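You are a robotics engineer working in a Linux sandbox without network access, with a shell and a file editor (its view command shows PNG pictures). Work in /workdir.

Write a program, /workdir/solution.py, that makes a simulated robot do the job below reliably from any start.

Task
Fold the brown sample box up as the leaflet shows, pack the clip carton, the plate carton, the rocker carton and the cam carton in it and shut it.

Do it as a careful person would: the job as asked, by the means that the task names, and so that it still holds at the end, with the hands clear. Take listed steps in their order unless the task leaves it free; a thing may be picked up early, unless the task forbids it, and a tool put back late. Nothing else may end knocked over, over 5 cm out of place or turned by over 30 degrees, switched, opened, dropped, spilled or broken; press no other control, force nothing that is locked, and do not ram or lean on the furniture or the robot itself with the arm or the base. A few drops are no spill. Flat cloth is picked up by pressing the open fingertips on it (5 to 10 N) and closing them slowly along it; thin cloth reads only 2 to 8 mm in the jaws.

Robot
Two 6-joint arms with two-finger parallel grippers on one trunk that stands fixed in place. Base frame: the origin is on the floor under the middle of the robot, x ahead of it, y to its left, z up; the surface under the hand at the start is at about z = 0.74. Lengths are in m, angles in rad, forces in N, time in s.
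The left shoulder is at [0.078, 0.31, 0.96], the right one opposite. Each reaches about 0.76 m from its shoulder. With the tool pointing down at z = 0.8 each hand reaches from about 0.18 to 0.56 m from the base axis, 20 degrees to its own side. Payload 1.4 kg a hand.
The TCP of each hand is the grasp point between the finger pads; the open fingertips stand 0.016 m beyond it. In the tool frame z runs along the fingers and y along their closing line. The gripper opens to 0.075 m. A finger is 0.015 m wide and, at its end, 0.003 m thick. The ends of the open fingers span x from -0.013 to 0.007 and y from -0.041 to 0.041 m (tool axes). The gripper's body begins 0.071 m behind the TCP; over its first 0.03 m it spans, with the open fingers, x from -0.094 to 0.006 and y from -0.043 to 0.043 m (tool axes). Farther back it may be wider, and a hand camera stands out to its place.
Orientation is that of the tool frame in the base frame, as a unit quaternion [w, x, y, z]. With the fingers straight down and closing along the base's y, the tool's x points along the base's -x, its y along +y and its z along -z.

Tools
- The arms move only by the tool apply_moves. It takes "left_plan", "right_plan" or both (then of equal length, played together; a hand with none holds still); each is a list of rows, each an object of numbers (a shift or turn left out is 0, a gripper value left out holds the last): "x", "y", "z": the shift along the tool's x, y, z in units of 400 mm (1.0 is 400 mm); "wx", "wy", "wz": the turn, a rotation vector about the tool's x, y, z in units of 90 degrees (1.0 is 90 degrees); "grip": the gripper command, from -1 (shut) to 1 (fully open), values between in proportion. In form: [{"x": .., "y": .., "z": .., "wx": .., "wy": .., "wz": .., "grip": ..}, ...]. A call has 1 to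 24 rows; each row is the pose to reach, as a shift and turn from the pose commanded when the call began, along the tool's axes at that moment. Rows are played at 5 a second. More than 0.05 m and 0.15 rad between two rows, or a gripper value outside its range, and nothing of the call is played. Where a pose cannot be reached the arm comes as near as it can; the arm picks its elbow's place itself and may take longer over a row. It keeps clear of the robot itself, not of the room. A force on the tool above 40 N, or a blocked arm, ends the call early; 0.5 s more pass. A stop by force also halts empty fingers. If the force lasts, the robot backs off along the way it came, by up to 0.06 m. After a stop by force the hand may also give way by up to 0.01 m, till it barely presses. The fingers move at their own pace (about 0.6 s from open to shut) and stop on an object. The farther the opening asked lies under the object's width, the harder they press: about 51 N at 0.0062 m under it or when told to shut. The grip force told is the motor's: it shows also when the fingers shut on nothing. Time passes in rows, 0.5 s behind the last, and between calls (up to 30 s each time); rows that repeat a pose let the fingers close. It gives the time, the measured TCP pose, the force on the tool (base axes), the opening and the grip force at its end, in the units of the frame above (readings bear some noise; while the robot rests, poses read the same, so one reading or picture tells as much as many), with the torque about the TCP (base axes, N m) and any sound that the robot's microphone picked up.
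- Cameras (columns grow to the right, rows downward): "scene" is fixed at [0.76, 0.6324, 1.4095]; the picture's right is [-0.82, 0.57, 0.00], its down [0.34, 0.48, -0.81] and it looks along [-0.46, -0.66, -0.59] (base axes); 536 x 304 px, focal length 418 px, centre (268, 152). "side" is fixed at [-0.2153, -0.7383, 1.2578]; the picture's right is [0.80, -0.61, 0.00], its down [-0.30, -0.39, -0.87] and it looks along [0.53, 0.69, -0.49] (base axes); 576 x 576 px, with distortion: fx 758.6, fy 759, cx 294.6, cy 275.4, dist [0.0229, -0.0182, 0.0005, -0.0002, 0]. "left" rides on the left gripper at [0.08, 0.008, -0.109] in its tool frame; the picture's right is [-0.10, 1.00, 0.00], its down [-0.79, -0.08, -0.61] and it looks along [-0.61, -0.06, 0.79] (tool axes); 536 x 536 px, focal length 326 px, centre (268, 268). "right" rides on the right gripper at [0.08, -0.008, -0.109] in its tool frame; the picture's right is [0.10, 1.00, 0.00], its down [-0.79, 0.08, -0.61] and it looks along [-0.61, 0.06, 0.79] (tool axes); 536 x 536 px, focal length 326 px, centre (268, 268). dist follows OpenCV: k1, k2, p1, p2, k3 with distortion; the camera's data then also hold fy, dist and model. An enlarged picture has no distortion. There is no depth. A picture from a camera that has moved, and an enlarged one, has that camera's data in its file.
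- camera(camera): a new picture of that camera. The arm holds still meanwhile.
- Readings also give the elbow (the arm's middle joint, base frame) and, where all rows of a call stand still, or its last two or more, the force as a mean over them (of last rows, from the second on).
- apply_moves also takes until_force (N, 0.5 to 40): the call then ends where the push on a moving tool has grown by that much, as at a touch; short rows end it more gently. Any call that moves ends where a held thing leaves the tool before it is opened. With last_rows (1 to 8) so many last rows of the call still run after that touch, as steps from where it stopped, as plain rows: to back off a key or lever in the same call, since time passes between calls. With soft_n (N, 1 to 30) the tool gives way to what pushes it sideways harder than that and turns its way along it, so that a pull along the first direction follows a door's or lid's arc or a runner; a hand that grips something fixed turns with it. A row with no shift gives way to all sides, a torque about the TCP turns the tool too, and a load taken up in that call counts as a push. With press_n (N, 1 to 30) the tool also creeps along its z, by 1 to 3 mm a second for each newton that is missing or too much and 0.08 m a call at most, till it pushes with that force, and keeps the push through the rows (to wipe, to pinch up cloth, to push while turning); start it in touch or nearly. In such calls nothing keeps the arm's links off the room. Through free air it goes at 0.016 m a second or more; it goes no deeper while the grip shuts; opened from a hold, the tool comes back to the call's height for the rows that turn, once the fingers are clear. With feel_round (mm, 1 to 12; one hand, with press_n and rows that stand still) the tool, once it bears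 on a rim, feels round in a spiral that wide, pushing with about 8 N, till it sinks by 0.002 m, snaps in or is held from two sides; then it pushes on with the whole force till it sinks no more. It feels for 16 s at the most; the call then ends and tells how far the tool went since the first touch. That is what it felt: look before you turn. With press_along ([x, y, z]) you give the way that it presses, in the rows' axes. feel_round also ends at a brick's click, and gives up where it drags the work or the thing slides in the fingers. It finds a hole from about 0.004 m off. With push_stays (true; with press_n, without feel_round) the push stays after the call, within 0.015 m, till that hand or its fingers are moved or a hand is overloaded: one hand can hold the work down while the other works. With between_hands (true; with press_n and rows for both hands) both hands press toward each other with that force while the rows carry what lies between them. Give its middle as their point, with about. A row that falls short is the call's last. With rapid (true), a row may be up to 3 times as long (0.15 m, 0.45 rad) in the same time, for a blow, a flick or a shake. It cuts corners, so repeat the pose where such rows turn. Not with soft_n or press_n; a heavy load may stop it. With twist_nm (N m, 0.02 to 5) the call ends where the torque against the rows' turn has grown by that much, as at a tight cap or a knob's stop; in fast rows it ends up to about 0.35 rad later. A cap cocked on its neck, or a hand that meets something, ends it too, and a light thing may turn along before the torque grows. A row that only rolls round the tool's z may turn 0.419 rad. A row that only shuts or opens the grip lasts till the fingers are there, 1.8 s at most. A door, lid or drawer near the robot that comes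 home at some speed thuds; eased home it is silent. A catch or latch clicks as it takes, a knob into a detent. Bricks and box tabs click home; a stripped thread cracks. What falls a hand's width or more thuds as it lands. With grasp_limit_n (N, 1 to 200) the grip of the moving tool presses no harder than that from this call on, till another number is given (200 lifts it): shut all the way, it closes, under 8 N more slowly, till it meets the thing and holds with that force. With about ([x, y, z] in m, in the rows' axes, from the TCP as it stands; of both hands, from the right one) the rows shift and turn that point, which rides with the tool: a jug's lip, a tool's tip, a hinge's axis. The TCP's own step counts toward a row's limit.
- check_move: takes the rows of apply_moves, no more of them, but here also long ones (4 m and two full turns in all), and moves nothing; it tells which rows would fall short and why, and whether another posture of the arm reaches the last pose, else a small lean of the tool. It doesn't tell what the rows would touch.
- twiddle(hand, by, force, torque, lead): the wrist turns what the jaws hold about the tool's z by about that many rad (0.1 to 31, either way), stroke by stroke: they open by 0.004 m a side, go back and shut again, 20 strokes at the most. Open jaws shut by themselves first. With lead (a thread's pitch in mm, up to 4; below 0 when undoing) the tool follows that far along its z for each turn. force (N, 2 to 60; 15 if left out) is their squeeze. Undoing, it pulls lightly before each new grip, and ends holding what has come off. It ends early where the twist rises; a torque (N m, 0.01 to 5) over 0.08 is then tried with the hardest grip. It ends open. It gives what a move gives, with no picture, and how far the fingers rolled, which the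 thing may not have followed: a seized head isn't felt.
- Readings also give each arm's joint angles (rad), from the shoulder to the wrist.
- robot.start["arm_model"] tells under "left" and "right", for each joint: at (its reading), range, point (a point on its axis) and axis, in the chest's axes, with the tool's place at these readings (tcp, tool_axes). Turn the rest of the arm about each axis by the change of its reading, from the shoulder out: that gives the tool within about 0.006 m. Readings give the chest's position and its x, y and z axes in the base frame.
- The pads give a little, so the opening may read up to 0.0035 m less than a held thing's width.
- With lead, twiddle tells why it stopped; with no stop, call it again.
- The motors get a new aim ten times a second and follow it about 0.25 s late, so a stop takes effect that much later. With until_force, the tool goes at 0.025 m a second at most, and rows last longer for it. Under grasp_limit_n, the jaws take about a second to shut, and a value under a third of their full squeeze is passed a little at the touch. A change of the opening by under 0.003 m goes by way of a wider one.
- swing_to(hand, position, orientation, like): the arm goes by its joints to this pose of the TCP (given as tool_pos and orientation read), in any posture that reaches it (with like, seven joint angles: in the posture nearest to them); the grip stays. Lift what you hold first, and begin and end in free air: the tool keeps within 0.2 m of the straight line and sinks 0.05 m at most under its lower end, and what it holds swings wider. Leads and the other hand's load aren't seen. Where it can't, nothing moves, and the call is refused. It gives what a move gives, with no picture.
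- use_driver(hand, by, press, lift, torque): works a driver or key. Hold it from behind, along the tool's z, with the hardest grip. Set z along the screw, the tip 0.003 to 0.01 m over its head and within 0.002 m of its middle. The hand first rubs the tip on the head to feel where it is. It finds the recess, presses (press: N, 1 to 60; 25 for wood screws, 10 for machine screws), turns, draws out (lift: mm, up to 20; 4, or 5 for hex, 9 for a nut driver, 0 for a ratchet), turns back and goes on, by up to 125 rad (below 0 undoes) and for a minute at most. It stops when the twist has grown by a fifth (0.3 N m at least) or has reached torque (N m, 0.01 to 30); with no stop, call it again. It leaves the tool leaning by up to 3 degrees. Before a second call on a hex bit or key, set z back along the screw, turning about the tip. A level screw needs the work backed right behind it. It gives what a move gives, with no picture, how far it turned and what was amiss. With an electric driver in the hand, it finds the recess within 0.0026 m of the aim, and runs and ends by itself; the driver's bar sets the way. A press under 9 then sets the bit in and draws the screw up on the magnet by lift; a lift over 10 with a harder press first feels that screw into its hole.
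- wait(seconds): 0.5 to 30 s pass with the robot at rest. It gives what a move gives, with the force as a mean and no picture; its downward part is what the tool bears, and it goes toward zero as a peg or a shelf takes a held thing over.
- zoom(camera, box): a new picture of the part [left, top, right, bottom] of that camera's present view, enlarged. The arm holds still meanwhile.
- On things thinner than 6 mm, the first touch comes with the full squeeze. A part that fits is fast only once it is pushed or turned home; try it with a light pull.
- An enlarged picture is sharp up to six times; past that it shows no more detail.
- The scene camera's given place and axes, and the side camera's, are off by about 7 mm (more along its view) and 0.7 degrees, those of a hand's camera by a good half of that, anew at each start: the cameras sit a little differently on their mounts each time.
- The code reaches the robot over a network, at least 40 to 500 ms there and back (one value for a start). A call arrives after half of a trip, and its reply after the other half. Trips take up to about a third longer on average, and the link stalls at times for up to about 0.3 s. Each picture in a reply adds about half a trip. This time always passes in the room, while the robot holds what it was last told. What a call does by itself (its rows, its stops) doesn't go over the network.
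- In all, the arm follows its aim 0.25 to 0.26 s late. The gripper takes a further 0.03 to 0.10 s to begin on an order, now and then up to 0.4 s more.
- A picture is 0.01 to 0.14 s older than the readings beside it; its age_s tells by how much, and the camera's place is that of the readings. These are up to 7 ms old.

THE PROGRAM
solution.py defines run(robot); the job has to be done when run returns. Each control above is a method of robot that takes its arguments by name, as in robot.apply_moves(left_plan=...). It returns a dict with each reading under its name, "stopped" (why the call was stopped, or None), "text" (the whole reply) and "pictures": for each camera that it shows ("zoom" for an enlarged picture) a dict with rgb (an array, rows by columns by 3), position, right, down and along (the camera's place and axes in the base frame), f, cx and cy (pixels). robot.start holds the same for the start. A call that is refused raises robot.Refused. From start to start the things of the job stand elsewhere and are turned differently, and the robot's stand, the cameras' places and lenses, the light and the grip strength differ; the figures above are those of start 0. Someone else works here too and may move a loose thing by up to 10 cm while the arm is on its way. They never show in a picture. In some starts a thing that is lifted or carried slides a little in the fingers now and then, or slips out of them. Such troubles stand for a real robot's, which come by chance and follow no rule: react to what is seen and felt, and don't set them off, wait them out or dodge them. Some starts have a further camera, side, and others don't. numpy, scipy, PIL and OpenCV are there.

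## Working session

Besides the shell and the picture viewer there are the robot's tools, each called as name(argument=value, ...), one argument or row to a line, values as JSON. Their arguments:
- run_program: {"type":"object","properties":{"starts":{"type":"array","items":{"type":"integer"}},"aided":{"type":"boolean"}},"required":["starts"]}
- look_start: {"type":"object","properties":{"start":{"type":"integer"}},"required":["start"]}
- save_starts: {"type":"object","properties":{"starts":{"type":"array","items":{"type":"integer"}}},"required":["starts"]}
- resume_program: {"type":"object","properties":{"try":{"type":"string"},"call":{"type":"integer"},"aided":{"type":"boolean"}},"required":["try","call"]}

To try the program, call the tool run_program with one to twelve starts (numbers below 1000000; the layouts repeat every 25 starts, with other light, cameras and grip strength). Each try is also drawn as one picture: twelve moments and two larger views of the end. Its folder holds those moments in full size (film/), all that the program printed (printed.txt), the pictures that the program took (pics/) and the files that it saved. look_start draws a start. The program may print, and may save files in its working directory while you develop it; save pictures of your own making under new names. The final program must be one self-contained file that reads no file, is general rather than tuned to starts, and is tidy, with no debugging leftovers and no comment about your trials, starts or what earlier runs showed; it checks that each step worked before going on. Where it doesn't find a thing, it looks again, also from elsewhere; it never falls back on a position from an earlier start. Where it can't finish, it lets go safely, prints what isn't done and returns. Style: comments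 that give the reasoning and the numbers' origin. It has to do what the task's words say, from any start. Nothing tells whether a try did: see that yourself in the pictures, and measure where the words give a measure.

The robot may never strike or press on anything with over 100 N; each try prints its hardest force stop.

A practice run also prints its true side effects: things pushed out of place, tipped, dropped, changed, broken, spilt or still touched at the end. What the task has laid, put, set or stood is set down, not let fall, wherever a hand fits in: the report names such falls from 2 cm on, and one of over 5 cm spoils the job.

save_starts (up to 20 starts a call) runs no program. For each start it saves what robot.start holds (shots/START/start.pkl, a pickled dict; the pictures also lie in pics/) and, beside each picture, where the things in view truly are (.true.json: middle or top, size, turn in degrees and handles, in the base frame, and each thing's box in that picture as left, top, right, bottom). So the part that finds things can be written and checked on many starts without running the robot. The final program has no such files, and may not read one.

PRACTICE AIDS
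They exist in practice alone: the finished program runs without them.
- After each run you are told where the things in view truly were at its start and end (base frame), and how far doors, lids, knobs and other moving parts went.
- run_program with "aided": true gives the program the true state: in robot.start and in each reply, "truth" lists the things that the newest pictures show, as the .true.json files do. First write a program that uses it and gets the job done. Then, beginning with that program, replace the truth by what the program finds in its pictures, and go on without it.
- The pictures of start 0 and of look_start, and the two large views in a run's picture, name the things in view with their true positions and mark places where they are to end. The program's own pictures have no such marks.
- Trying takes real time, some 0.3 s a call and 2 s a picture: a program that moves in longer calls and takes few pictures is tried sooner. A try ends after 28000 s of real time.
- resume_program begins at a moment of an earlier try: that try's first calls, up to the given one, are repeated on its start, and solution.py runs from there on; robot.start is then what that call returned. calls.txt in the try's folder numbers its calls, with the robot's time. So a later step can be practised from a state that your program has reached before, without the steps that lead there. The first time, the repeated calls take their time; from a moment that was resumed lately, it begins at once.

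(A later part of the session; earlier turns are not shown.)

```bash
cd /workdir && ls && wc -l src/*.py exp/*.py && cat mk.sh && cat src/00_head.py src/10_kin.py src/20_box.py
```

```text
__pycache__
cal11.pkl
exp
last.sh
mk.sh
mock.py
mont.py
off.py
old
pics
runs
shots
solution.py
src
start0
t0.py
t1.py
t10.py
t11.py
t12.py
t13.py
t14.py
t15.py
t2.py
t3.py
t4.py
t5.py
t6.py
t7.py
t8.py
t9.py
v
   109 src/00_head.py
   112 src/10_kin.py
    96 src/20_box.py
   149 src/30_rig.py
   163 src/40_plan.py
   364 src/50_steps.py
   253 src/60_sight.py
    95 src/65_scene.py
   102 src/70_job.py
    23 exp/aid11.py
    77 exp/arm0.py
    50 exp/cal11.py
    57 exp/dev.py
    22 exp/e1.py
    16 exp/e10.py
     5 exp/e11.py
     6 exp/e12.py
    17 exp/e13.py
    11 exp/e14.py
    10 exp/e2.py
    17 exp/e3.py
    15 exp/e4.py
    18 exp/e5.py
    19 exp/e6.py
    33 exp/e7.py
    12 exp/e8.py
     7 exp/e9.py
    35 exp/fit0.py
    72 exp/lib1.py
    23 exp/p1.py
     8 exp/s1.py
  1996 total
#!/bin/bash
cat "$@" > /workdir/solution.py && python3 -m py_compile /workdir/solution.py
import contextlib
import itertools
import math
from collections import namedtuple

import cv2
import numpy as np
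from scipy import ndimage, optimize
from scipy.spatial.distance import cdist
from scipy.spatial.transform import Rotation

MM = 1e-3
DEG = math.pi / 180
X, Y, Z = np.eye(3)
SIDES = ("right", "left")
OTHER = {"left": "right", "right": "left"}
TABLE = 0.74


class Setback(Exception):
    """A step did not go as planned; it may be tried again after a new look."""


# ---------------------------------------------------------------- poses (4 x 4 matrices)

def sin(degrees):
    return math.sin(degrees * DEG)


def cos(degrees):
    return math.cos(degrees * DEG)


def unit(v):
    v = np.asarray(v, float)
    return v / np.maximum(np.linalg.norm(v, axis=-1, keepdims=True), 1e-12)


def heading(degrees):
    return np.array([cos(degrees), sin(degrees), 0.0])


def bearing(v):
    return math.atan2(v[1], v[0]) / DEG


def rot(vector):
    """Rotation matrix of a rotation vector."""
    return cv2.Rodrigues(np.asarray(vector, float))[0]


def rotvec(R):
    return Rotation.from_matrix(R).as_rotvec()


def pose(R=np.eye(3), p=(0, 0, 0)):
    T = np.zeros(np.shape(R)[:-2] + (4, 4))
    T[..., :3, :3], T[..., :3, 3], T[..., 3, 3] = R, p, 1
    return T


def nudge(v):
    """The pose of six numbers: a rotation vector and a shift."""
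    return pose(rot(v[:3]), v[3:])


def on_table(x, y, yaw):
    return pose(rot(Z * yaw * DEG), (x, y, TABLE))


def place_of(T):
    return np.array([T[0, 3], T[1, 3], bearing(T[:, 0])])


def turned(point, vector):
    """A turn about an axis through a point."""
    R = rot(vector)
    return pose(R, point - R @ point)


def inv(T):
    return np.linalg.inv(T)


def apply(T, points):
    return np.asarray(points, float) @ T[:3, :3].T + T[:3, 3]


def blend(A, B, t):
    """The pose a fraction t of the way from A to B."""
    turn = rotvec(A[:3, :3].T @ B[:3, :3])
    return pose(A[:3, :3] @ rot(t * turn), A[:3, 3] + t * (B[:3, 3] - A[:3, 3]))


def apart(A, B):
    """Distance and angle between two poses."""
    c = (np.trace(A[:3, :3].T @ B[:3, :3]) - 1) / 2
    return np.linalg.norm(A[:3, 3] - B[:3, 3]), math.acos(min(1.0, max(-1.0, c)))


def wrap(degrees, period=360):
    return (degrees + period / 2) % period - period / 2


def block_distance(points, low, high):
    """How far points lie outside an axis-parallel block."""
    return np.linalg.norm(np.maximum(np.maximum(low - points, points - high), 0), axis=-1)


# ---------------------------------------------------------------- the arms' geometry

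# Link sizes, worked out from robot.start["arm_model"]; both arms are built alike.
SHOULDER_OUT, UPPER_ARM, WRIST_LINK = 0.02, 0.264, 0.074
FOREARM, FOREARM_KINK = math.hypot(0.245, 0.06), math.atan2(0.06, 0.245)
WRIST_TO_TCP = np.array([0.044, 0.0, 0.1663])
ARM_BASE = {"left": np.array([0.06, 0.3, 0.96]), "right": np.array([0.06, -0.3, 0.96])}
JOINT_LOW = np.array([-2.583, -1.536, 0.035, -1.536, -1.536, -2.059])
JOINT_HIGH = np.array([2.583, 2.059, 3.054, 1.536, 1.536, 2.059])
STIFFNESS = np.array([80.0, 80.0, 80.0, 10.0, 10.0, 10.0])  # N m per rad that a joint is pushed off its aim
FULL_GAP, TIP = 75.0, 16.0  # mm: the widest opening, and the fingertips beyond the TCP

# The hand as balls, in mm of the tool frame. A finger is a triangular plate: its edge on the camera's
# side (+x) is straight, the other one slopes, and it thickens on the outside. Rows: x, z, radius.
FINGER_BALLS = np.array([(6, 14, 2), (-7, 14, 2), (5, 0, 3), (-19, 0, 3), (3, -15, 5), (-13, -16, 5), (-30, -17, 5),
                         (0, -31, 8), (-21, -33, 8), (-43, -36, 8), (-4, -56, 15), (-30, -56, 15), (-56, -58, 14),
                         (-82, -66, 13)]) * MM
# Rows: x, y, z, radius. The rail plate, the motor with its plug, the knuckle, the camera and its stalk.
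BODY_BALLS = np.array([(-14, 24, -80, 25), (-14, -24, -80, 25), (-74, 24, -80, 25), (-74, -24, -80, 25),
                       (-44, 0, -105, 34), (-44, 0, -138, 34), (-85, 0, -108, 18), (-44, 0, -170, 45),
                       (83, 0, -125, 25), (45, 0, -130, 15), (10, 0, -136, 15)]) * MM
# The wrist with its outstanding motor, the forearm, the elbow and the upper arm.
ARM_RADII = np.array([42, 42, 50, 42, 40, 42, 48, 55, 42, 42]) * MM
RADII = np.r_[FINGER_BALLS[:, 2], FINGER_BALLS[:, 2], BODY_BALLS[:, 3], ARM_RADII]
FINGERS, BEHIND_FINGERS = slice(0, 2 * len(FINGER_BALLS)), slice(2 * len(FINGER_BALLS), None)


def dot(a, b):
    return (a * b).sum(-1)


def chain(side, q):
    """Points on the six joints' axes, those axes, and the tool's pose, for any array of joint angles.

    The joints are counted the same way for both arms: yaw, shoulder, elbow, wrist pitch,
    wrist sideways (0 is straight) and roll.
    """
    yaw, lift, bend, wrist_pitch, sideways, roll = np.moveaxis(q, -1, 0)[..., None]
    out, across = np.cos(yaw) * X + np.sin(yaw) * Y, np.cos(yaw) * Y - np.sin(yaw) * X

    def lean(angle):
        return np.sin(angle) * out + np.cos(angle) * Z

    shoulder = ARM_BASE[side] + SHOULDER_OUT * out
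    elbow = shoulder + UPPER_ARM * lean(lift)
    wrist = elbow + FOREARM * lean(lift + bend - FOREARM_KINK)
    pitch = lift + bend + wrist_pitch
    link, x0 = lean(pitch), lean(pitch + math.pi / 2)
    knuckle = wrist + WRIST_LINK * link
    z = np.cos(sideways) * link - np.sin(sideways) * across
    y0 = np.cos(sideways) * across + np.sin(sideways) * link
    R = np.stack([np.cos(roll) * x0 + np.sin(roll) * y0, np.cos(roll) * y0 - np.sin(roll) * x0, z], -1)
    points = np.stack([shoulder - SHOULDER_OUT * out, shoulder, elbow, wrist, knuckle, knuckle], -2)
    axes = np.stack([Z + 0 * z, across, across, across, x0, z], -2)
    return points, axes, pose(R, knuckle + R @ WRIST_TO_TCP)


def joints_for(side, T):
    """Joint angles for tool poses (elbow up)."""
    R = T[..., :3, :3]
    knuckle = T[..., :3, 3] - R @ WRIST_TO_TCP - ARM_BASE[side]
    out = unit(knuckle * (1, 1, 0))
    across, z = np.cross(Z, out), R[..., 2]
    sideways = np.arcsin(np.clip(-dot(z, across), -1, 1))
    pitch = np.arctan2(dot(z, out), z[..., 2]) % (2 * math.pi)
    x0 = np.cos(pitch)[..., None] * out - np.sin(pitch)[..., None] * Z
    roll = np.arctan2(-dot(R[..., 1], x0), dot(R[..., 0], x0))
    r = dot(knuckle, out) - SHOULDER_OUT - WRIST_LINK * np.sin(pitch)
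    h = knuckle[..., 2] - WRIST_LINK * np.cos(pitch)
    bend = np.arccos(np.clip((r * r + h * h - UPPER_ARM ** 2 - FOREARM ** 2) / (2 * UPPER_ARM * FOREARM), -1, 1))
    lift = np.arctan2(r, h) - np.arctan2(FOREARM * np.sin(bend), UPPER_ARM + FOREARM * np.cos(bend))
    bend = bend + FOREARM_KINK
    return np.stack([np.arctan2(out[..., 1], out[..., 0]), lift, bend, pitch - lift - bend, sideways, roll], -1)


def joint_room(q):
    """The least room to a limit in rad. An elbow within 0.2 rad of straight counts as at its limit."""
    return np.minimum(np.minimum(q - JOINT_LOW, JOINT_HIGH - q).min(-1), (q[..., 2] - FOREARM_KINK - 0.2) / 2)


def wind_up(side, q, force, at):
    """How far the soft joints must be aimed past q for the hand to push with a force at a point."""
    points, axes, _ = chain(side, q)
    return dot(np.cross(axes, at[..., None, :] - points), force[..., None, :]) / STIFFNESS


def weight_torques(side, q):
    """What the arm's own weight loads each joint with (link masses in kg, usual for arms of this size)."""
    points, axes, T = chain(side, q)
    middles = (points[..., 1:5, :] + points[..., 2:6, :]) / 2
    centres = [*np.moveaxis(middles, -2, 0), T[..., :3, :] @ (-0.035, 0, -0.095, 1)]
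    return sum(-9.81 * mass * np.cross(axes, centre[..., None, :] - points)[..., 2] * (np.arange(6) < borne_by)
               for mass, centre, borne_by in zip((1.47, 0.98, 0.47, 0.4, 0.7), centres, range(2, 7)))


def balls(side, q, gap):
    """Centres of the balls (see RADII) that stand for an arm; gap is the jaws' opening in mm."""
    points, axes, T = chain(side, q)
    x, z, r = FINGER_BALLS.T
    local = np.vstack([np.c_[x, r, z], np.c_[x, -r, z], BODY_BALLS[:, :3]])
    slide = np.r_[np.ones(len(r)), -np.ones(len(r)), np.zeros(len(BODY_BALLS))][:, None] * Y
    local = local + np.asarray(gap)[..., None, None] * MM / 2 * slide
    hand = local @ np.swapaxes(T[..., :3, :3], -1, -2) + T[..., None, :3, 3]
    _, shoulder, elbow, wrist, knuckle, _ = np.moveaxis(points, -2, 0)
    straight = unit(elbow - wrist)
    forearm = math.cos(FOREARM_KINK) * straight + math.sin(FOREARM_KINK) * np.cross(axes[..., 1, :], straight)
    links = [knuckle - 0.072 * axes[..., 4, :], (wrist + knuckle) / 2 - 0.01 * axes[..., 4, :]]
    links += [wrist + length * forearm for length in (0, 0.055, 0.11, 0.16, 0.21)]
    links += [elbow + t * (shoulder - elbow) for t in (0, 0.25, 0.5)]
    return np.concatenate([hand, np.stack(links, -2)], -2)


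# ---------------------------------------------------------------- the box

# The blank as measured in the hand cameras' pictures, in mm. Its frame lies on the table under the middle
# of the base, with y toward the front wall and x toward the left side. A panel has a parent, the direction
# in which it leads away from its crease, where the crease and its far edge lie in that direction, and an outline.
Panel = namedtuple("Panel", "parent out crease edge outline")
CARD = 3.0
HALF_BASE, WALL = 76.5, 45.0


def make_panels():
    def both_halves(*half):
        return np.array(half + tuple((-x, y) for x, y in half[::-1]))

    panels = {
        "base": Panel(None, Y, 0, 0, both_halves((76.5, -76.5), (76.5, 76.5))),
        "front wall": Panel("base", Y, 76.5, 121.5, both_halves((76.5, 76.5), (78, 82), (78, 121.5))),
        "wall top": Panel("front wall", Y, 121.5, 128.5, both_halves((73.2, 121.5), (73.2, 128.5))),
        "inner wall": Panel("wall top", Y, 128.5, 170.5, both_halves(
            (73.2, 128.5), (70.5, 170.5), (59, 170.5), (57, 173.5), (27, 173.5), (25, 170.5))),
        "back wall": Panel("base", -Y, 76.5, 121.5, both_halves((76.5, -121.5), (76.5, -76.5))),
        "lid": Panel("back wall", -Y, 121.5, 264.5, both_halves((72.3, -264.5), (72.3, -121.5))),
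        "lid flap": Panel("lid", -Y, 264.5, 301, both_halves((55.7, -301), (67.3, -264.5))),
    }
    for name, s in (("left", 1), ("right", -1)):
        def mirrored(*corners):
            return (np.array(corners) * (s, 1))[::s]

        side = name + " side"
        panels[side] = Panel("base", s * X, 76.5, 121.5, mirrored(
            (76.5, -73.5), (121.5, -73.5), (121.5, 73.5), (76.5, 73.5)))
        panels[name + " front ear"] = Panel(side, Y, 73.5, 131.5, mirrored(
            (79.6, 73.5), (119.5, 73.5), (119.5, 110.6), (110, 131.5), (79.6, 131.5)))
        panels[name + " back ear"] = Panel(side, -Y, 73.5, 125, mirrored(
            (79.6, -73.5), (79.6, -125), (110, -125), (119.5, -105.5), (119.5, -73.5)))
        panels[name + " lid wing"] = Panel("lid", s * X, 72.3, 109.3, mirrored(
            (72.3, -257.3), (109.3, -243.3), (109.3, -168.5), (102, -155.5), (94, -142), (87.7, -134.8),
            (80.5, -129.7), (72.3, -128)))
    return panels


PANELS = make_panels()
FLAT = dict.fromkeys(PANELS, 0.0)


def panel_poses(folds):
    """For each panel, the pose that takes it from the flat blank to where these fold angles put it."""
    poses = {None: np.eye(4)}
    for name, panel in PANELS.items():
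        hinge = (panel.out * panel.crease + Z * CARD / 2) * MM
        axis = np.array([panel.out[1], -panel.out[0], 0])
        poses[name] = poses[panel.parent] @ turned(hinge, axis * folds[name] * DEG)
    del poses[None]
    return poses


def box_distance(points, folds):
    """How far points in the box frame lie from the panels that stand up."""
    distance = np.full(points.shape[:-1], 1.0)
    for name, T in panel_poses(folds).items():
        if T[2, 2] < cos(8):
            outline = PANELS[name].outline
            low, high = np.r_[outline.min(0), 0] * MM, np.r_[outline.max(0), CARD] * MM
            distance = np.minimum(distance, block_distance(apply(inv(T), points), low, high))
    return distance


def slab(outline, low, high):
    """The corners (m) of a plate with this outline (mm), first its lower face and then its upper one."""
    return np.array([np.c_[outline, np.full(len(outline), z)] for z in (low, high)]) * MM


SLABS = {name: slab(panel.outline, 0, CARD) for name, panel in PANELS.items()}


def edge_points(corners):
    """Points about 5 mm apart along a slab's edges, each with a second one a little farther along its edge."""
    pairs = []
    for a, b in zip(corners.reshape(-1, 3), np.roll(corners, -1, 1).reshape(-1, 3)):
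        n = int(np.linalg.norm(b - a) / 0.005)
        pairs += [a + (i + 0.5) / n * (b - a) + np.outer((0, MM), unit(b - a)) for i in range(n)]
    return np.array(pairs)


EDGES = {name: edge_points(corners) for name, corners in SLABS.items()}


def folded(box, folds, points=SLABS):
    """Each panel's corners, or other points of it, as they lie in the room."""
    return [apply(box @ T, points[name].reshape(-1, 3)) for name, T in panel_poses(folds).items()]


CARTON = np.array([54.0, 42.0, 20.0])
CARTON_CORNERS = slab(np.array([(1, 1), (1, -1), (-1, -1), (-1, 1)]) * CARTON[:2] / 2, 0, CARTON[2]).reshape(-1, 3)
```

```bash
cd /workdir && cat src/30_rig.py src/40_plan.py
```

```text
# ---------------------------------------------------------------- driving the arms

# One pose of a motion: the tool's pose, the opening expected and the one asked for (mm), and the force
# that the hand is to push with (N) at a point of the tool.
Key = namedtuple("Key", "T gap grip force at")


def key(R, point, place, gap, grip=None, force=(0, 0, 0), at=None):
    """The tool turned by R, with its point (mm, tool frame) at a place (mm)."""
    T = pose(R, (np.asarray(place, float) - R @ point) * MM)
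    return Key(T, gap, gap if grip is None else grip, np.asarray(force, float),
               np.asarray(point if at is None else at, float) * MM)


def raised(k, height):
    """A key lifted by so many mm, with no force."""
    return k._replace(T=pose(p=Z * height * MM) @ k.T, force=np.zeros(3))


def facing(camera_side, lean=0.0, toward=None):
    """Tool axes with the fingers down and the camera toward a bearing, the hand leaning toward another."""
    x = heading(camera_side)
    tipped = rot(np.cross(Z, heading(camera_side if toward is None else toward)) * lean * DEG)
    return tipped @ np.array([x, np.cross(-Z, x), -Z]).T


def lowest_corner(R, gap):
    corners = np.array([(x, s * (gap / 2 + 1.5), TIP) for x in (-7, 7) for s in (-1, 1)])
    weights = np.exp(-(corners @ R[2] - (corners @ R[2]).min()))
    return weights @ corners / weights.sum()


class Arm:
    """What is known of one arm: its last command, and how its true pose differs from the one it reads."""

    def __init__(self, side, start):
        self.side = side
        # The readings count some of the left arm's joints the other way, and have a dummy in third place.
        self.signs = np.array((-1, 1, 1, 1, -1, -1) if side == "left" else (1,) * 6)
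        self.zeros = np.array((0, 0, 0, 0, math.pi / 2, 0))
        self.errors = np.zeros((4, 6))  # joint offsets, sag per N m, the stand's pose, the camera mount's pose
        self.read(start)
        self.command, self.grip = self.reading, self.gap
        picture = start["pictures"][side]
        axes = rot(rotvec(np.array([picture["right"], picture["down"], picture["along"]]).T))
        self.mount = inv(self.reading) @ pose(axes, picture["position"])
        self.focal, self.centre = picture["f"], np.array([picture["cx"], picture["cy"]]) - 0.5

    def read(self, reply):
        if self.side + "_joint angles" in reply:
            self.q = (np.delete(reply[self.side + "_joint angles"], 2) - self.zeros) * self.signs
            self.reading = chain(self.side, self.q)[2]
            self.gap = reply[self.side + "_opening"] / MM
            self.squeeze = reply[self.side + "_gripper_force"]
            self.force = np.array(reply[self.side + "_contact_force"])

    @property
    def stand(self):
        return pose(p=ARM_BASE[self.side]) @ nudge(self.errors[2]) @ pose(p=-ARM_BASE[self.side])

    def true_pose(self, q):
        offset, sag = self.errors[:2]
        return self.stand @ chain(self.side, q + offset + sag * weight_torques(self.side, q))[2]

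    def camera_pose(self, q):
        return self.true_pose(q) @ self.mount @ nudge(self.errors[3])

    def project(self, camera, points):
        """Pixels and depths of points, seen from one pose of the hand's camera or from each of many."""
        local = (points - camera[..., None, :3, 3]) @ camera[..., :3, :3]
        return self.centre + self.focal * local[..., :2] / np.maximum(local[..., 2:], 0.01), local[..., 2]

    @property
    def pose(self):
        return self.true_pose(self.q)

    @property
    def balls(self):
        return balls(self.side, joints_for(self.side, self.pose), self.gap)

    def aim(self, frame, keys):
        """The joint angles to command so that the tool truly takes these keys and pushes as they say."""
        offset, sag = self.errors[:2]
        T = inv(self.stand) @ frame @ np.array([k.T for k in keys])
        q = joints_for(self.side, T)
        at = (T[:, :3, :3] @ np.array([k.at for k in keys])[..., None])[..., 0] + T[:, :3, 3]
        push = wind_up(self.side, q, np.array([k.force for k in keys]) @ frame[:3, :3].T, at)
        return q - offset - sag * weight_torques(self.side, q) + push


class Rig:
    """The robot's calls. Rows count from the commanded pose, so that pose is kept track of here."""

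    def __init__(self, robot):
        self.robot = robot
        self.arms = {side: Arm(side, robot.start) for side in SIDES}
        self.text = ""

    def call(self, name, **arguments):
        try:
            reply = getattr(self.robot, name)(**arguments)
        except self.robot.Refused as refusal:
            raise Setback(f"{name} was refused: {refusal}") from None
        for arm in self.arms.values():
            arm.read(reply)
        self.text = reply["text"]
        return reply

    def check(self, arm, reply):
        if reply["stopped"] or "out of reach" in reply["text"]:
            arm.command, arm.grip = arm.reading, min(arm.grip, arm.gap)
            raise Setback(reply["stopped"] or f"the {arm.side} hand fell short")

    def swing(self, side, q):
        """Go through free air by the joints. The pose is absolute, which also rights the tracked command."""
        arm, T = self.arms[side], chain(side, q)[2]
        x, y, z, w = Rotation.from_matrix(T[:3, :3]).as_quat().tolist()
        reply = self.call("swing_to", hand=side, position=T[:3, 3].tolist(), orientation=[w, x, y, z],
                          like=np.insert(q * arm.signs + arm.zeros, 2, 0).tolist())
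        arm.command = T
        self.check(arm, reply)

    def play(self, side, targets, step, **options):
        """Go through commanded poses with their openings, at most step mm a row."""
        arm, rows = self.arms[side], []
        for (A, a), (B, b) in zip([(arm.command, arm.grip)] + targets, targets):
            distance, angle = apart(A, B)
            n = max(1, math.ceil(max(distance / MM / step, angle / 0.12, abs(b - a) / step / 2)))
            rows += [(blend(A, B, i / n), a + (b - a) * i / n) for i in range(1, n + 1)]
        for first in range(0, len(rows), 24):
            plan = []
            for T, grip in rows[first:first + 24]:
                D = inv(arm.command) @ T
                numbers = np.r_[D[:3, 3] / 0.4, rotvec(D[:3, :3]) / (90 * DEG), np.clip(2 * grip / FULL_GAP - 1, -1, 1)]
                plan.append(dict(zip(("x", "y", "z", "wx", "wy", "wz", "grip"), numbers.tolist())))
            reply = self.call("apply_moves", **{side + "_plan": plan}, **options)
            arm.command, arm.grip = T, grip
            self.check(arm, reply)

    def go(self, side, frame, keys, step=25, **options):
        poses = chain(side, self.arms[side].aim(frame, keys))[2]
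        self.play(side, [(T, k.grip) for T, k in zip(poses, keys)], step, **options)

    def set_grip(self, side, grip):
        arm = self.arms[side]
        if abs(arm.grip - grip) > 3:
            self.play(side, [(arm.command, grip)], 40)


# ---------------------------------------------------------------- planning

BEAM = np.array([[-0.2, -0.45, 0.79], [0.16, 0.45, 0.865]])  # the crossbeam that the arms stand on
ROOM_NEEDED, ROOM_WANTED = 0.006, 0.03
ROOM_PER_RAD = 0.2  # to weigh a joint's room to its limit against a distance

# One way to do a step: a hand, its keys by phase, and how much less it is liked (in m of room).
Way = namedtuple("Way", "side phases dislike")
# What the other hand does meanwhile: its ways to press, during which phases, and the box's shape then.
Help = namedtuple("Help", "ways phases folds")
Plan = namedtuple("Plan", "score room way helps")


def keys_of(way):
    return [k for keys in way.phases.values() for k in keys]


def outline_of(way):
    """A few keys that stand for the whole motion, each with the name of its phase."""
    return [(phase, keys[i]) for phase, keys in way.phases.items() for i in sorted({0, len(keys) // 2, len(keys) - 1})]


def between(a, b):
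    """The least distance between two arms, for each row of poses of the first against all poses of the second."""
    b = b.reshape(-1, 3)
    d = (cdist(a.reshape(-1, 3), b) - np.tile(RADII, len(b) // len(RADII))).min(1)
    return (d.reshape(a.shape[:-1]) - RADII).reshape(len(a), -1).min(1)


def pressing(side, R, point, place, press, dislike):
    """The way to press down with the fingertips. The jaws stay ajar, or they would count as gripping."""
    down = key(R, point, place, 4, force=-press * Z)
    above = down._replace(T=pose(p=(Z / 2 - R[:, 2]) * (65 - place[2] * 2 / 3) * MM) @ down.T, force=np.zeros(3))
    return Way(side, {"above": [above], "down": [down]}, dislike)


def pins(spots, height=CARD, press=22):
    """Ways to pin the blank. Card on this table has a friction of about 0.45, so 22 N withstand 10 N sideways."""
    leans = [(0, 0)] + list(itertools.product((18, 32, 44), range(0, 360, 30)))
    ways = []
    for spot, camera_side, (lean, toward) in itertools.product(spots, range(0, 360, 45), leans):
        R = facing(camera_side, lean, toward)
        ways += [pressing(side, R, lowest_corner(R, 4), (*spot, height), press, lean * 1e-4) for side in SIDES]
    return ways


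class Planner:
    """Chooses among ways by the room that they leave to the joints' limits and to all that is in the way."""

    def __init__(self, arms, scene):
        self.arms, self.scene = arms, scene

    def static_room(self, side, centres):
        hand, r = centres[..., :-5, :], RADII[:-5]
        own = np.linalg.norm(hand[..., None, :] - centres[..., None, -2:, :], axis=-1).min(-1) - RADII[-1]
        stand = block_distance(hand, ARM_BASE[side] - 0.1 * Z, ARM_BASE[side] + 0.02 * Z) - 0.065
        room = np.minimum.reduce([own, stand, block_distance(hand, *BEAM), self.scene.ground.distance(hand)]) - r
        return np.minimum(room.min(-1), (hand[..., 2] - r - TABLE - 0.02)[..., BEHIND_FINGERS].min(-1))

    def key_room(self, side, frame, keys):
        """The room at each key, and the arm's balls there."""
        gaps = np.array([k.gap for k in keys])
        aims = self.arms[side].aim(frame, keys)
        q = joints_for(side, frame @ np.array([k.T for k in keys]))
        room = ROOM_PER_RAD * np.minimum(joint_room(aims), joint_room(q - self.arms[side].errors[0]))
        centres, fit = np.zeros((len(keys), len(RADII), 3)), room > 0
        centres[fit] = balls(side, q[fit], gaps[fit])
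        # The robot holds back from itself by the commanded pose, so that one needs room too.
        aimed = (block_distance(balls(side, aims[fit], gaps[fit]), *BEAM) - RADII).min(-1) - 0.005
        room[fit] = np.minimum.reduce([room[fit], self.static_room(side, centres[fit]), aimed])
        return room, centres

    def rate(self, ways, side, frame, box, folds, touching):
        """(score, room, way, balls) of one hand's ways that fit. Fingers that are touching may meet the box."""
        own, part = [way for way in ways if way.side == side], BEHIND_FINGERS if touching else slice(None)
        if not own:
            return []
        room, centres = self.key_room(side, frame, [k for way in own for _, k in outline_of(way)])
        room, centres = room.reshape(len(own), -1).min(1), centres.reshape(len(own), -1, len(RADII), 3)
        fit = np.flatnonzero(room > 0)
        distance = box_distance(apply(inv(box), centres[fit][:, :, part]), folds) - RADII[part]
        room[fit] = np.minimum(room[fit], 3 * distance.min((1, 2)))  # the box's place is known best
        return [(min(room[i], ROOM_WANTED) - own[i].dislike, room[i], own[i], centres[i]) for i in fit if room[i] > 0]

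    def plan(self, step, box):
        """The best way to do a step if the box lies so, with the other hand's part in it."""
        best, helpers = Plan(-1.0, -1.0, None, []), {}
        rated = [entry for side in SIDES for entry in self.rate(step.ways, side, box, box, step.folds, True)]
        for score, room, way, centres in sorted(rated, key=lambda entry: -entry[0]):
            if score <= best.score:
                break
            other, chosen = OTHER[way.side], []
            if other not in helpers:
                helpers[other] = [self.rate(h.ways, other, box, box, h.folds, False) for h in step.helps]
            if not all(helpers[other]):
                continue
            for h, entries in zip(step.helps, helpers[other]):
                meanwhile = [h.phases is None or phase in h.phases for phase, _ in outline_of(way)]
                rooms = between(np.array([entry[3][-1] for entry in entries]), centres[meanwhile]) - 0.005
                rooms = np.minimum(rooms, [entry[1] for entry in entries])
                i = np.argmax(np.minimum(rooms, ROOM_WANTED) - [entry[2].dislike for entry in entries])
                room = min(room, rooms[i])
                chosen.append(entries[i][2])
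            score = min(room, ROOM_WANTED) - sum(w.dislike for w in [way] + chosen)
            if score > best.score:
                best = Plan(score, room, way, chosen)
        return best

    def free_room(self, side, q, gap, alone=False):
        """The room of an arm that is to touch nothing; alone, if the other arm will make way."""
        centres = balls(side, q, gap)
        box = box_distance(apply(inv(self.scene.box), centres), self.scene.folds) - RADII
        above = (centres[..., 2] - RADII).min(-1) - TABLE - 0.03
        room = np.minimum.reduce([self.static_room(side, centres), box.min(-1), above])
        return room if alone else np.minimum(room, between(centres, self.arms[OTHER[side]].balls))

    def rests(self, side):
        """Postures high above the table, from the middle to the arm's own side."""
        s = 1 if side == "left" else -1
        poses = [pose(facing(180 + s * turn, lean), ARM_BASE[side] + reach * heading(s * turn) + height * Z)
                 for turn in (-35, -10, 15, 38, 60) for reach, height, lean in ((0.27, 0.0, 8), (0.36, 0.08, 25))]
        return joints_for(side, np.array(poses))

    def route(self, side, goal):
        """Postures to swing through to a goal: straight if that is clear, else by way of higher ones."""
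        arm = self.arms[side]
        start = arm.q

        def shifted(q, shift):
            return joints_for(side, pose(p=shift) @ chain(side, q)[2])

        def room(*stops):
            if any(joint_room(q) < 0.02 for q in stops[1:-1]):
                return -1.0
            legs = [np.linspace(a, b, 3 + int(np.abs(b - a).max() / 0.15)) for a, b in zip(stops, stops[1:])]
            return self.free_room(side, np.vstack([stops[0]] + legs), arm.gap).min()

        def way_out(q):
            """Short straight moves from a tight place toward more room."""
            stops = [q]
            while len(stops) < 4 and room(stops[-1]) < 0.03:
                tries = [shifted(stops[-1], 0.04 * unit(v)) for v in itertools.product((-1, 0, 1), (-1, 0, 1), (0.3, 1.5))]
                tries = [q for q in tries if joint_room(q) > 0.02 and room(stops[-1], q) > room(stops[-1]) - 0.001]
                if not tries:
                    break
                stops.append(max(tries, key=room))
            return stops

        enough = min(0.015, room(start) - 0.003, room(goal) - 0.003)
        for ends in (lambda q: [q], way_out):
            out, back = ends(start), ends(goal)[::-1]
            a, b = out[-1], back[0]
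            middles = [[]]
            for height in (0.05, 0.1, 0.16):
                middles += [[shifted((a + b) / 2, height * Z)], [shifted(a, height * Z), shifted(b, height * Z)]]
            for rest in sorted(self.rests(side), key=lambda q: abs(2 * q[0] - a[0] - b[0])):
                middles += [[rest], [np.r_[rest[:5], a[5]], np.r_[rest[:5], b[5]]]]
            for middle in middles:
                if room(a, *middle, b) >= max(enough, min(0.015, room(a) - 0.003, room(b) - 0.003)):
                    return out[1:] + middle + back
        return None
```

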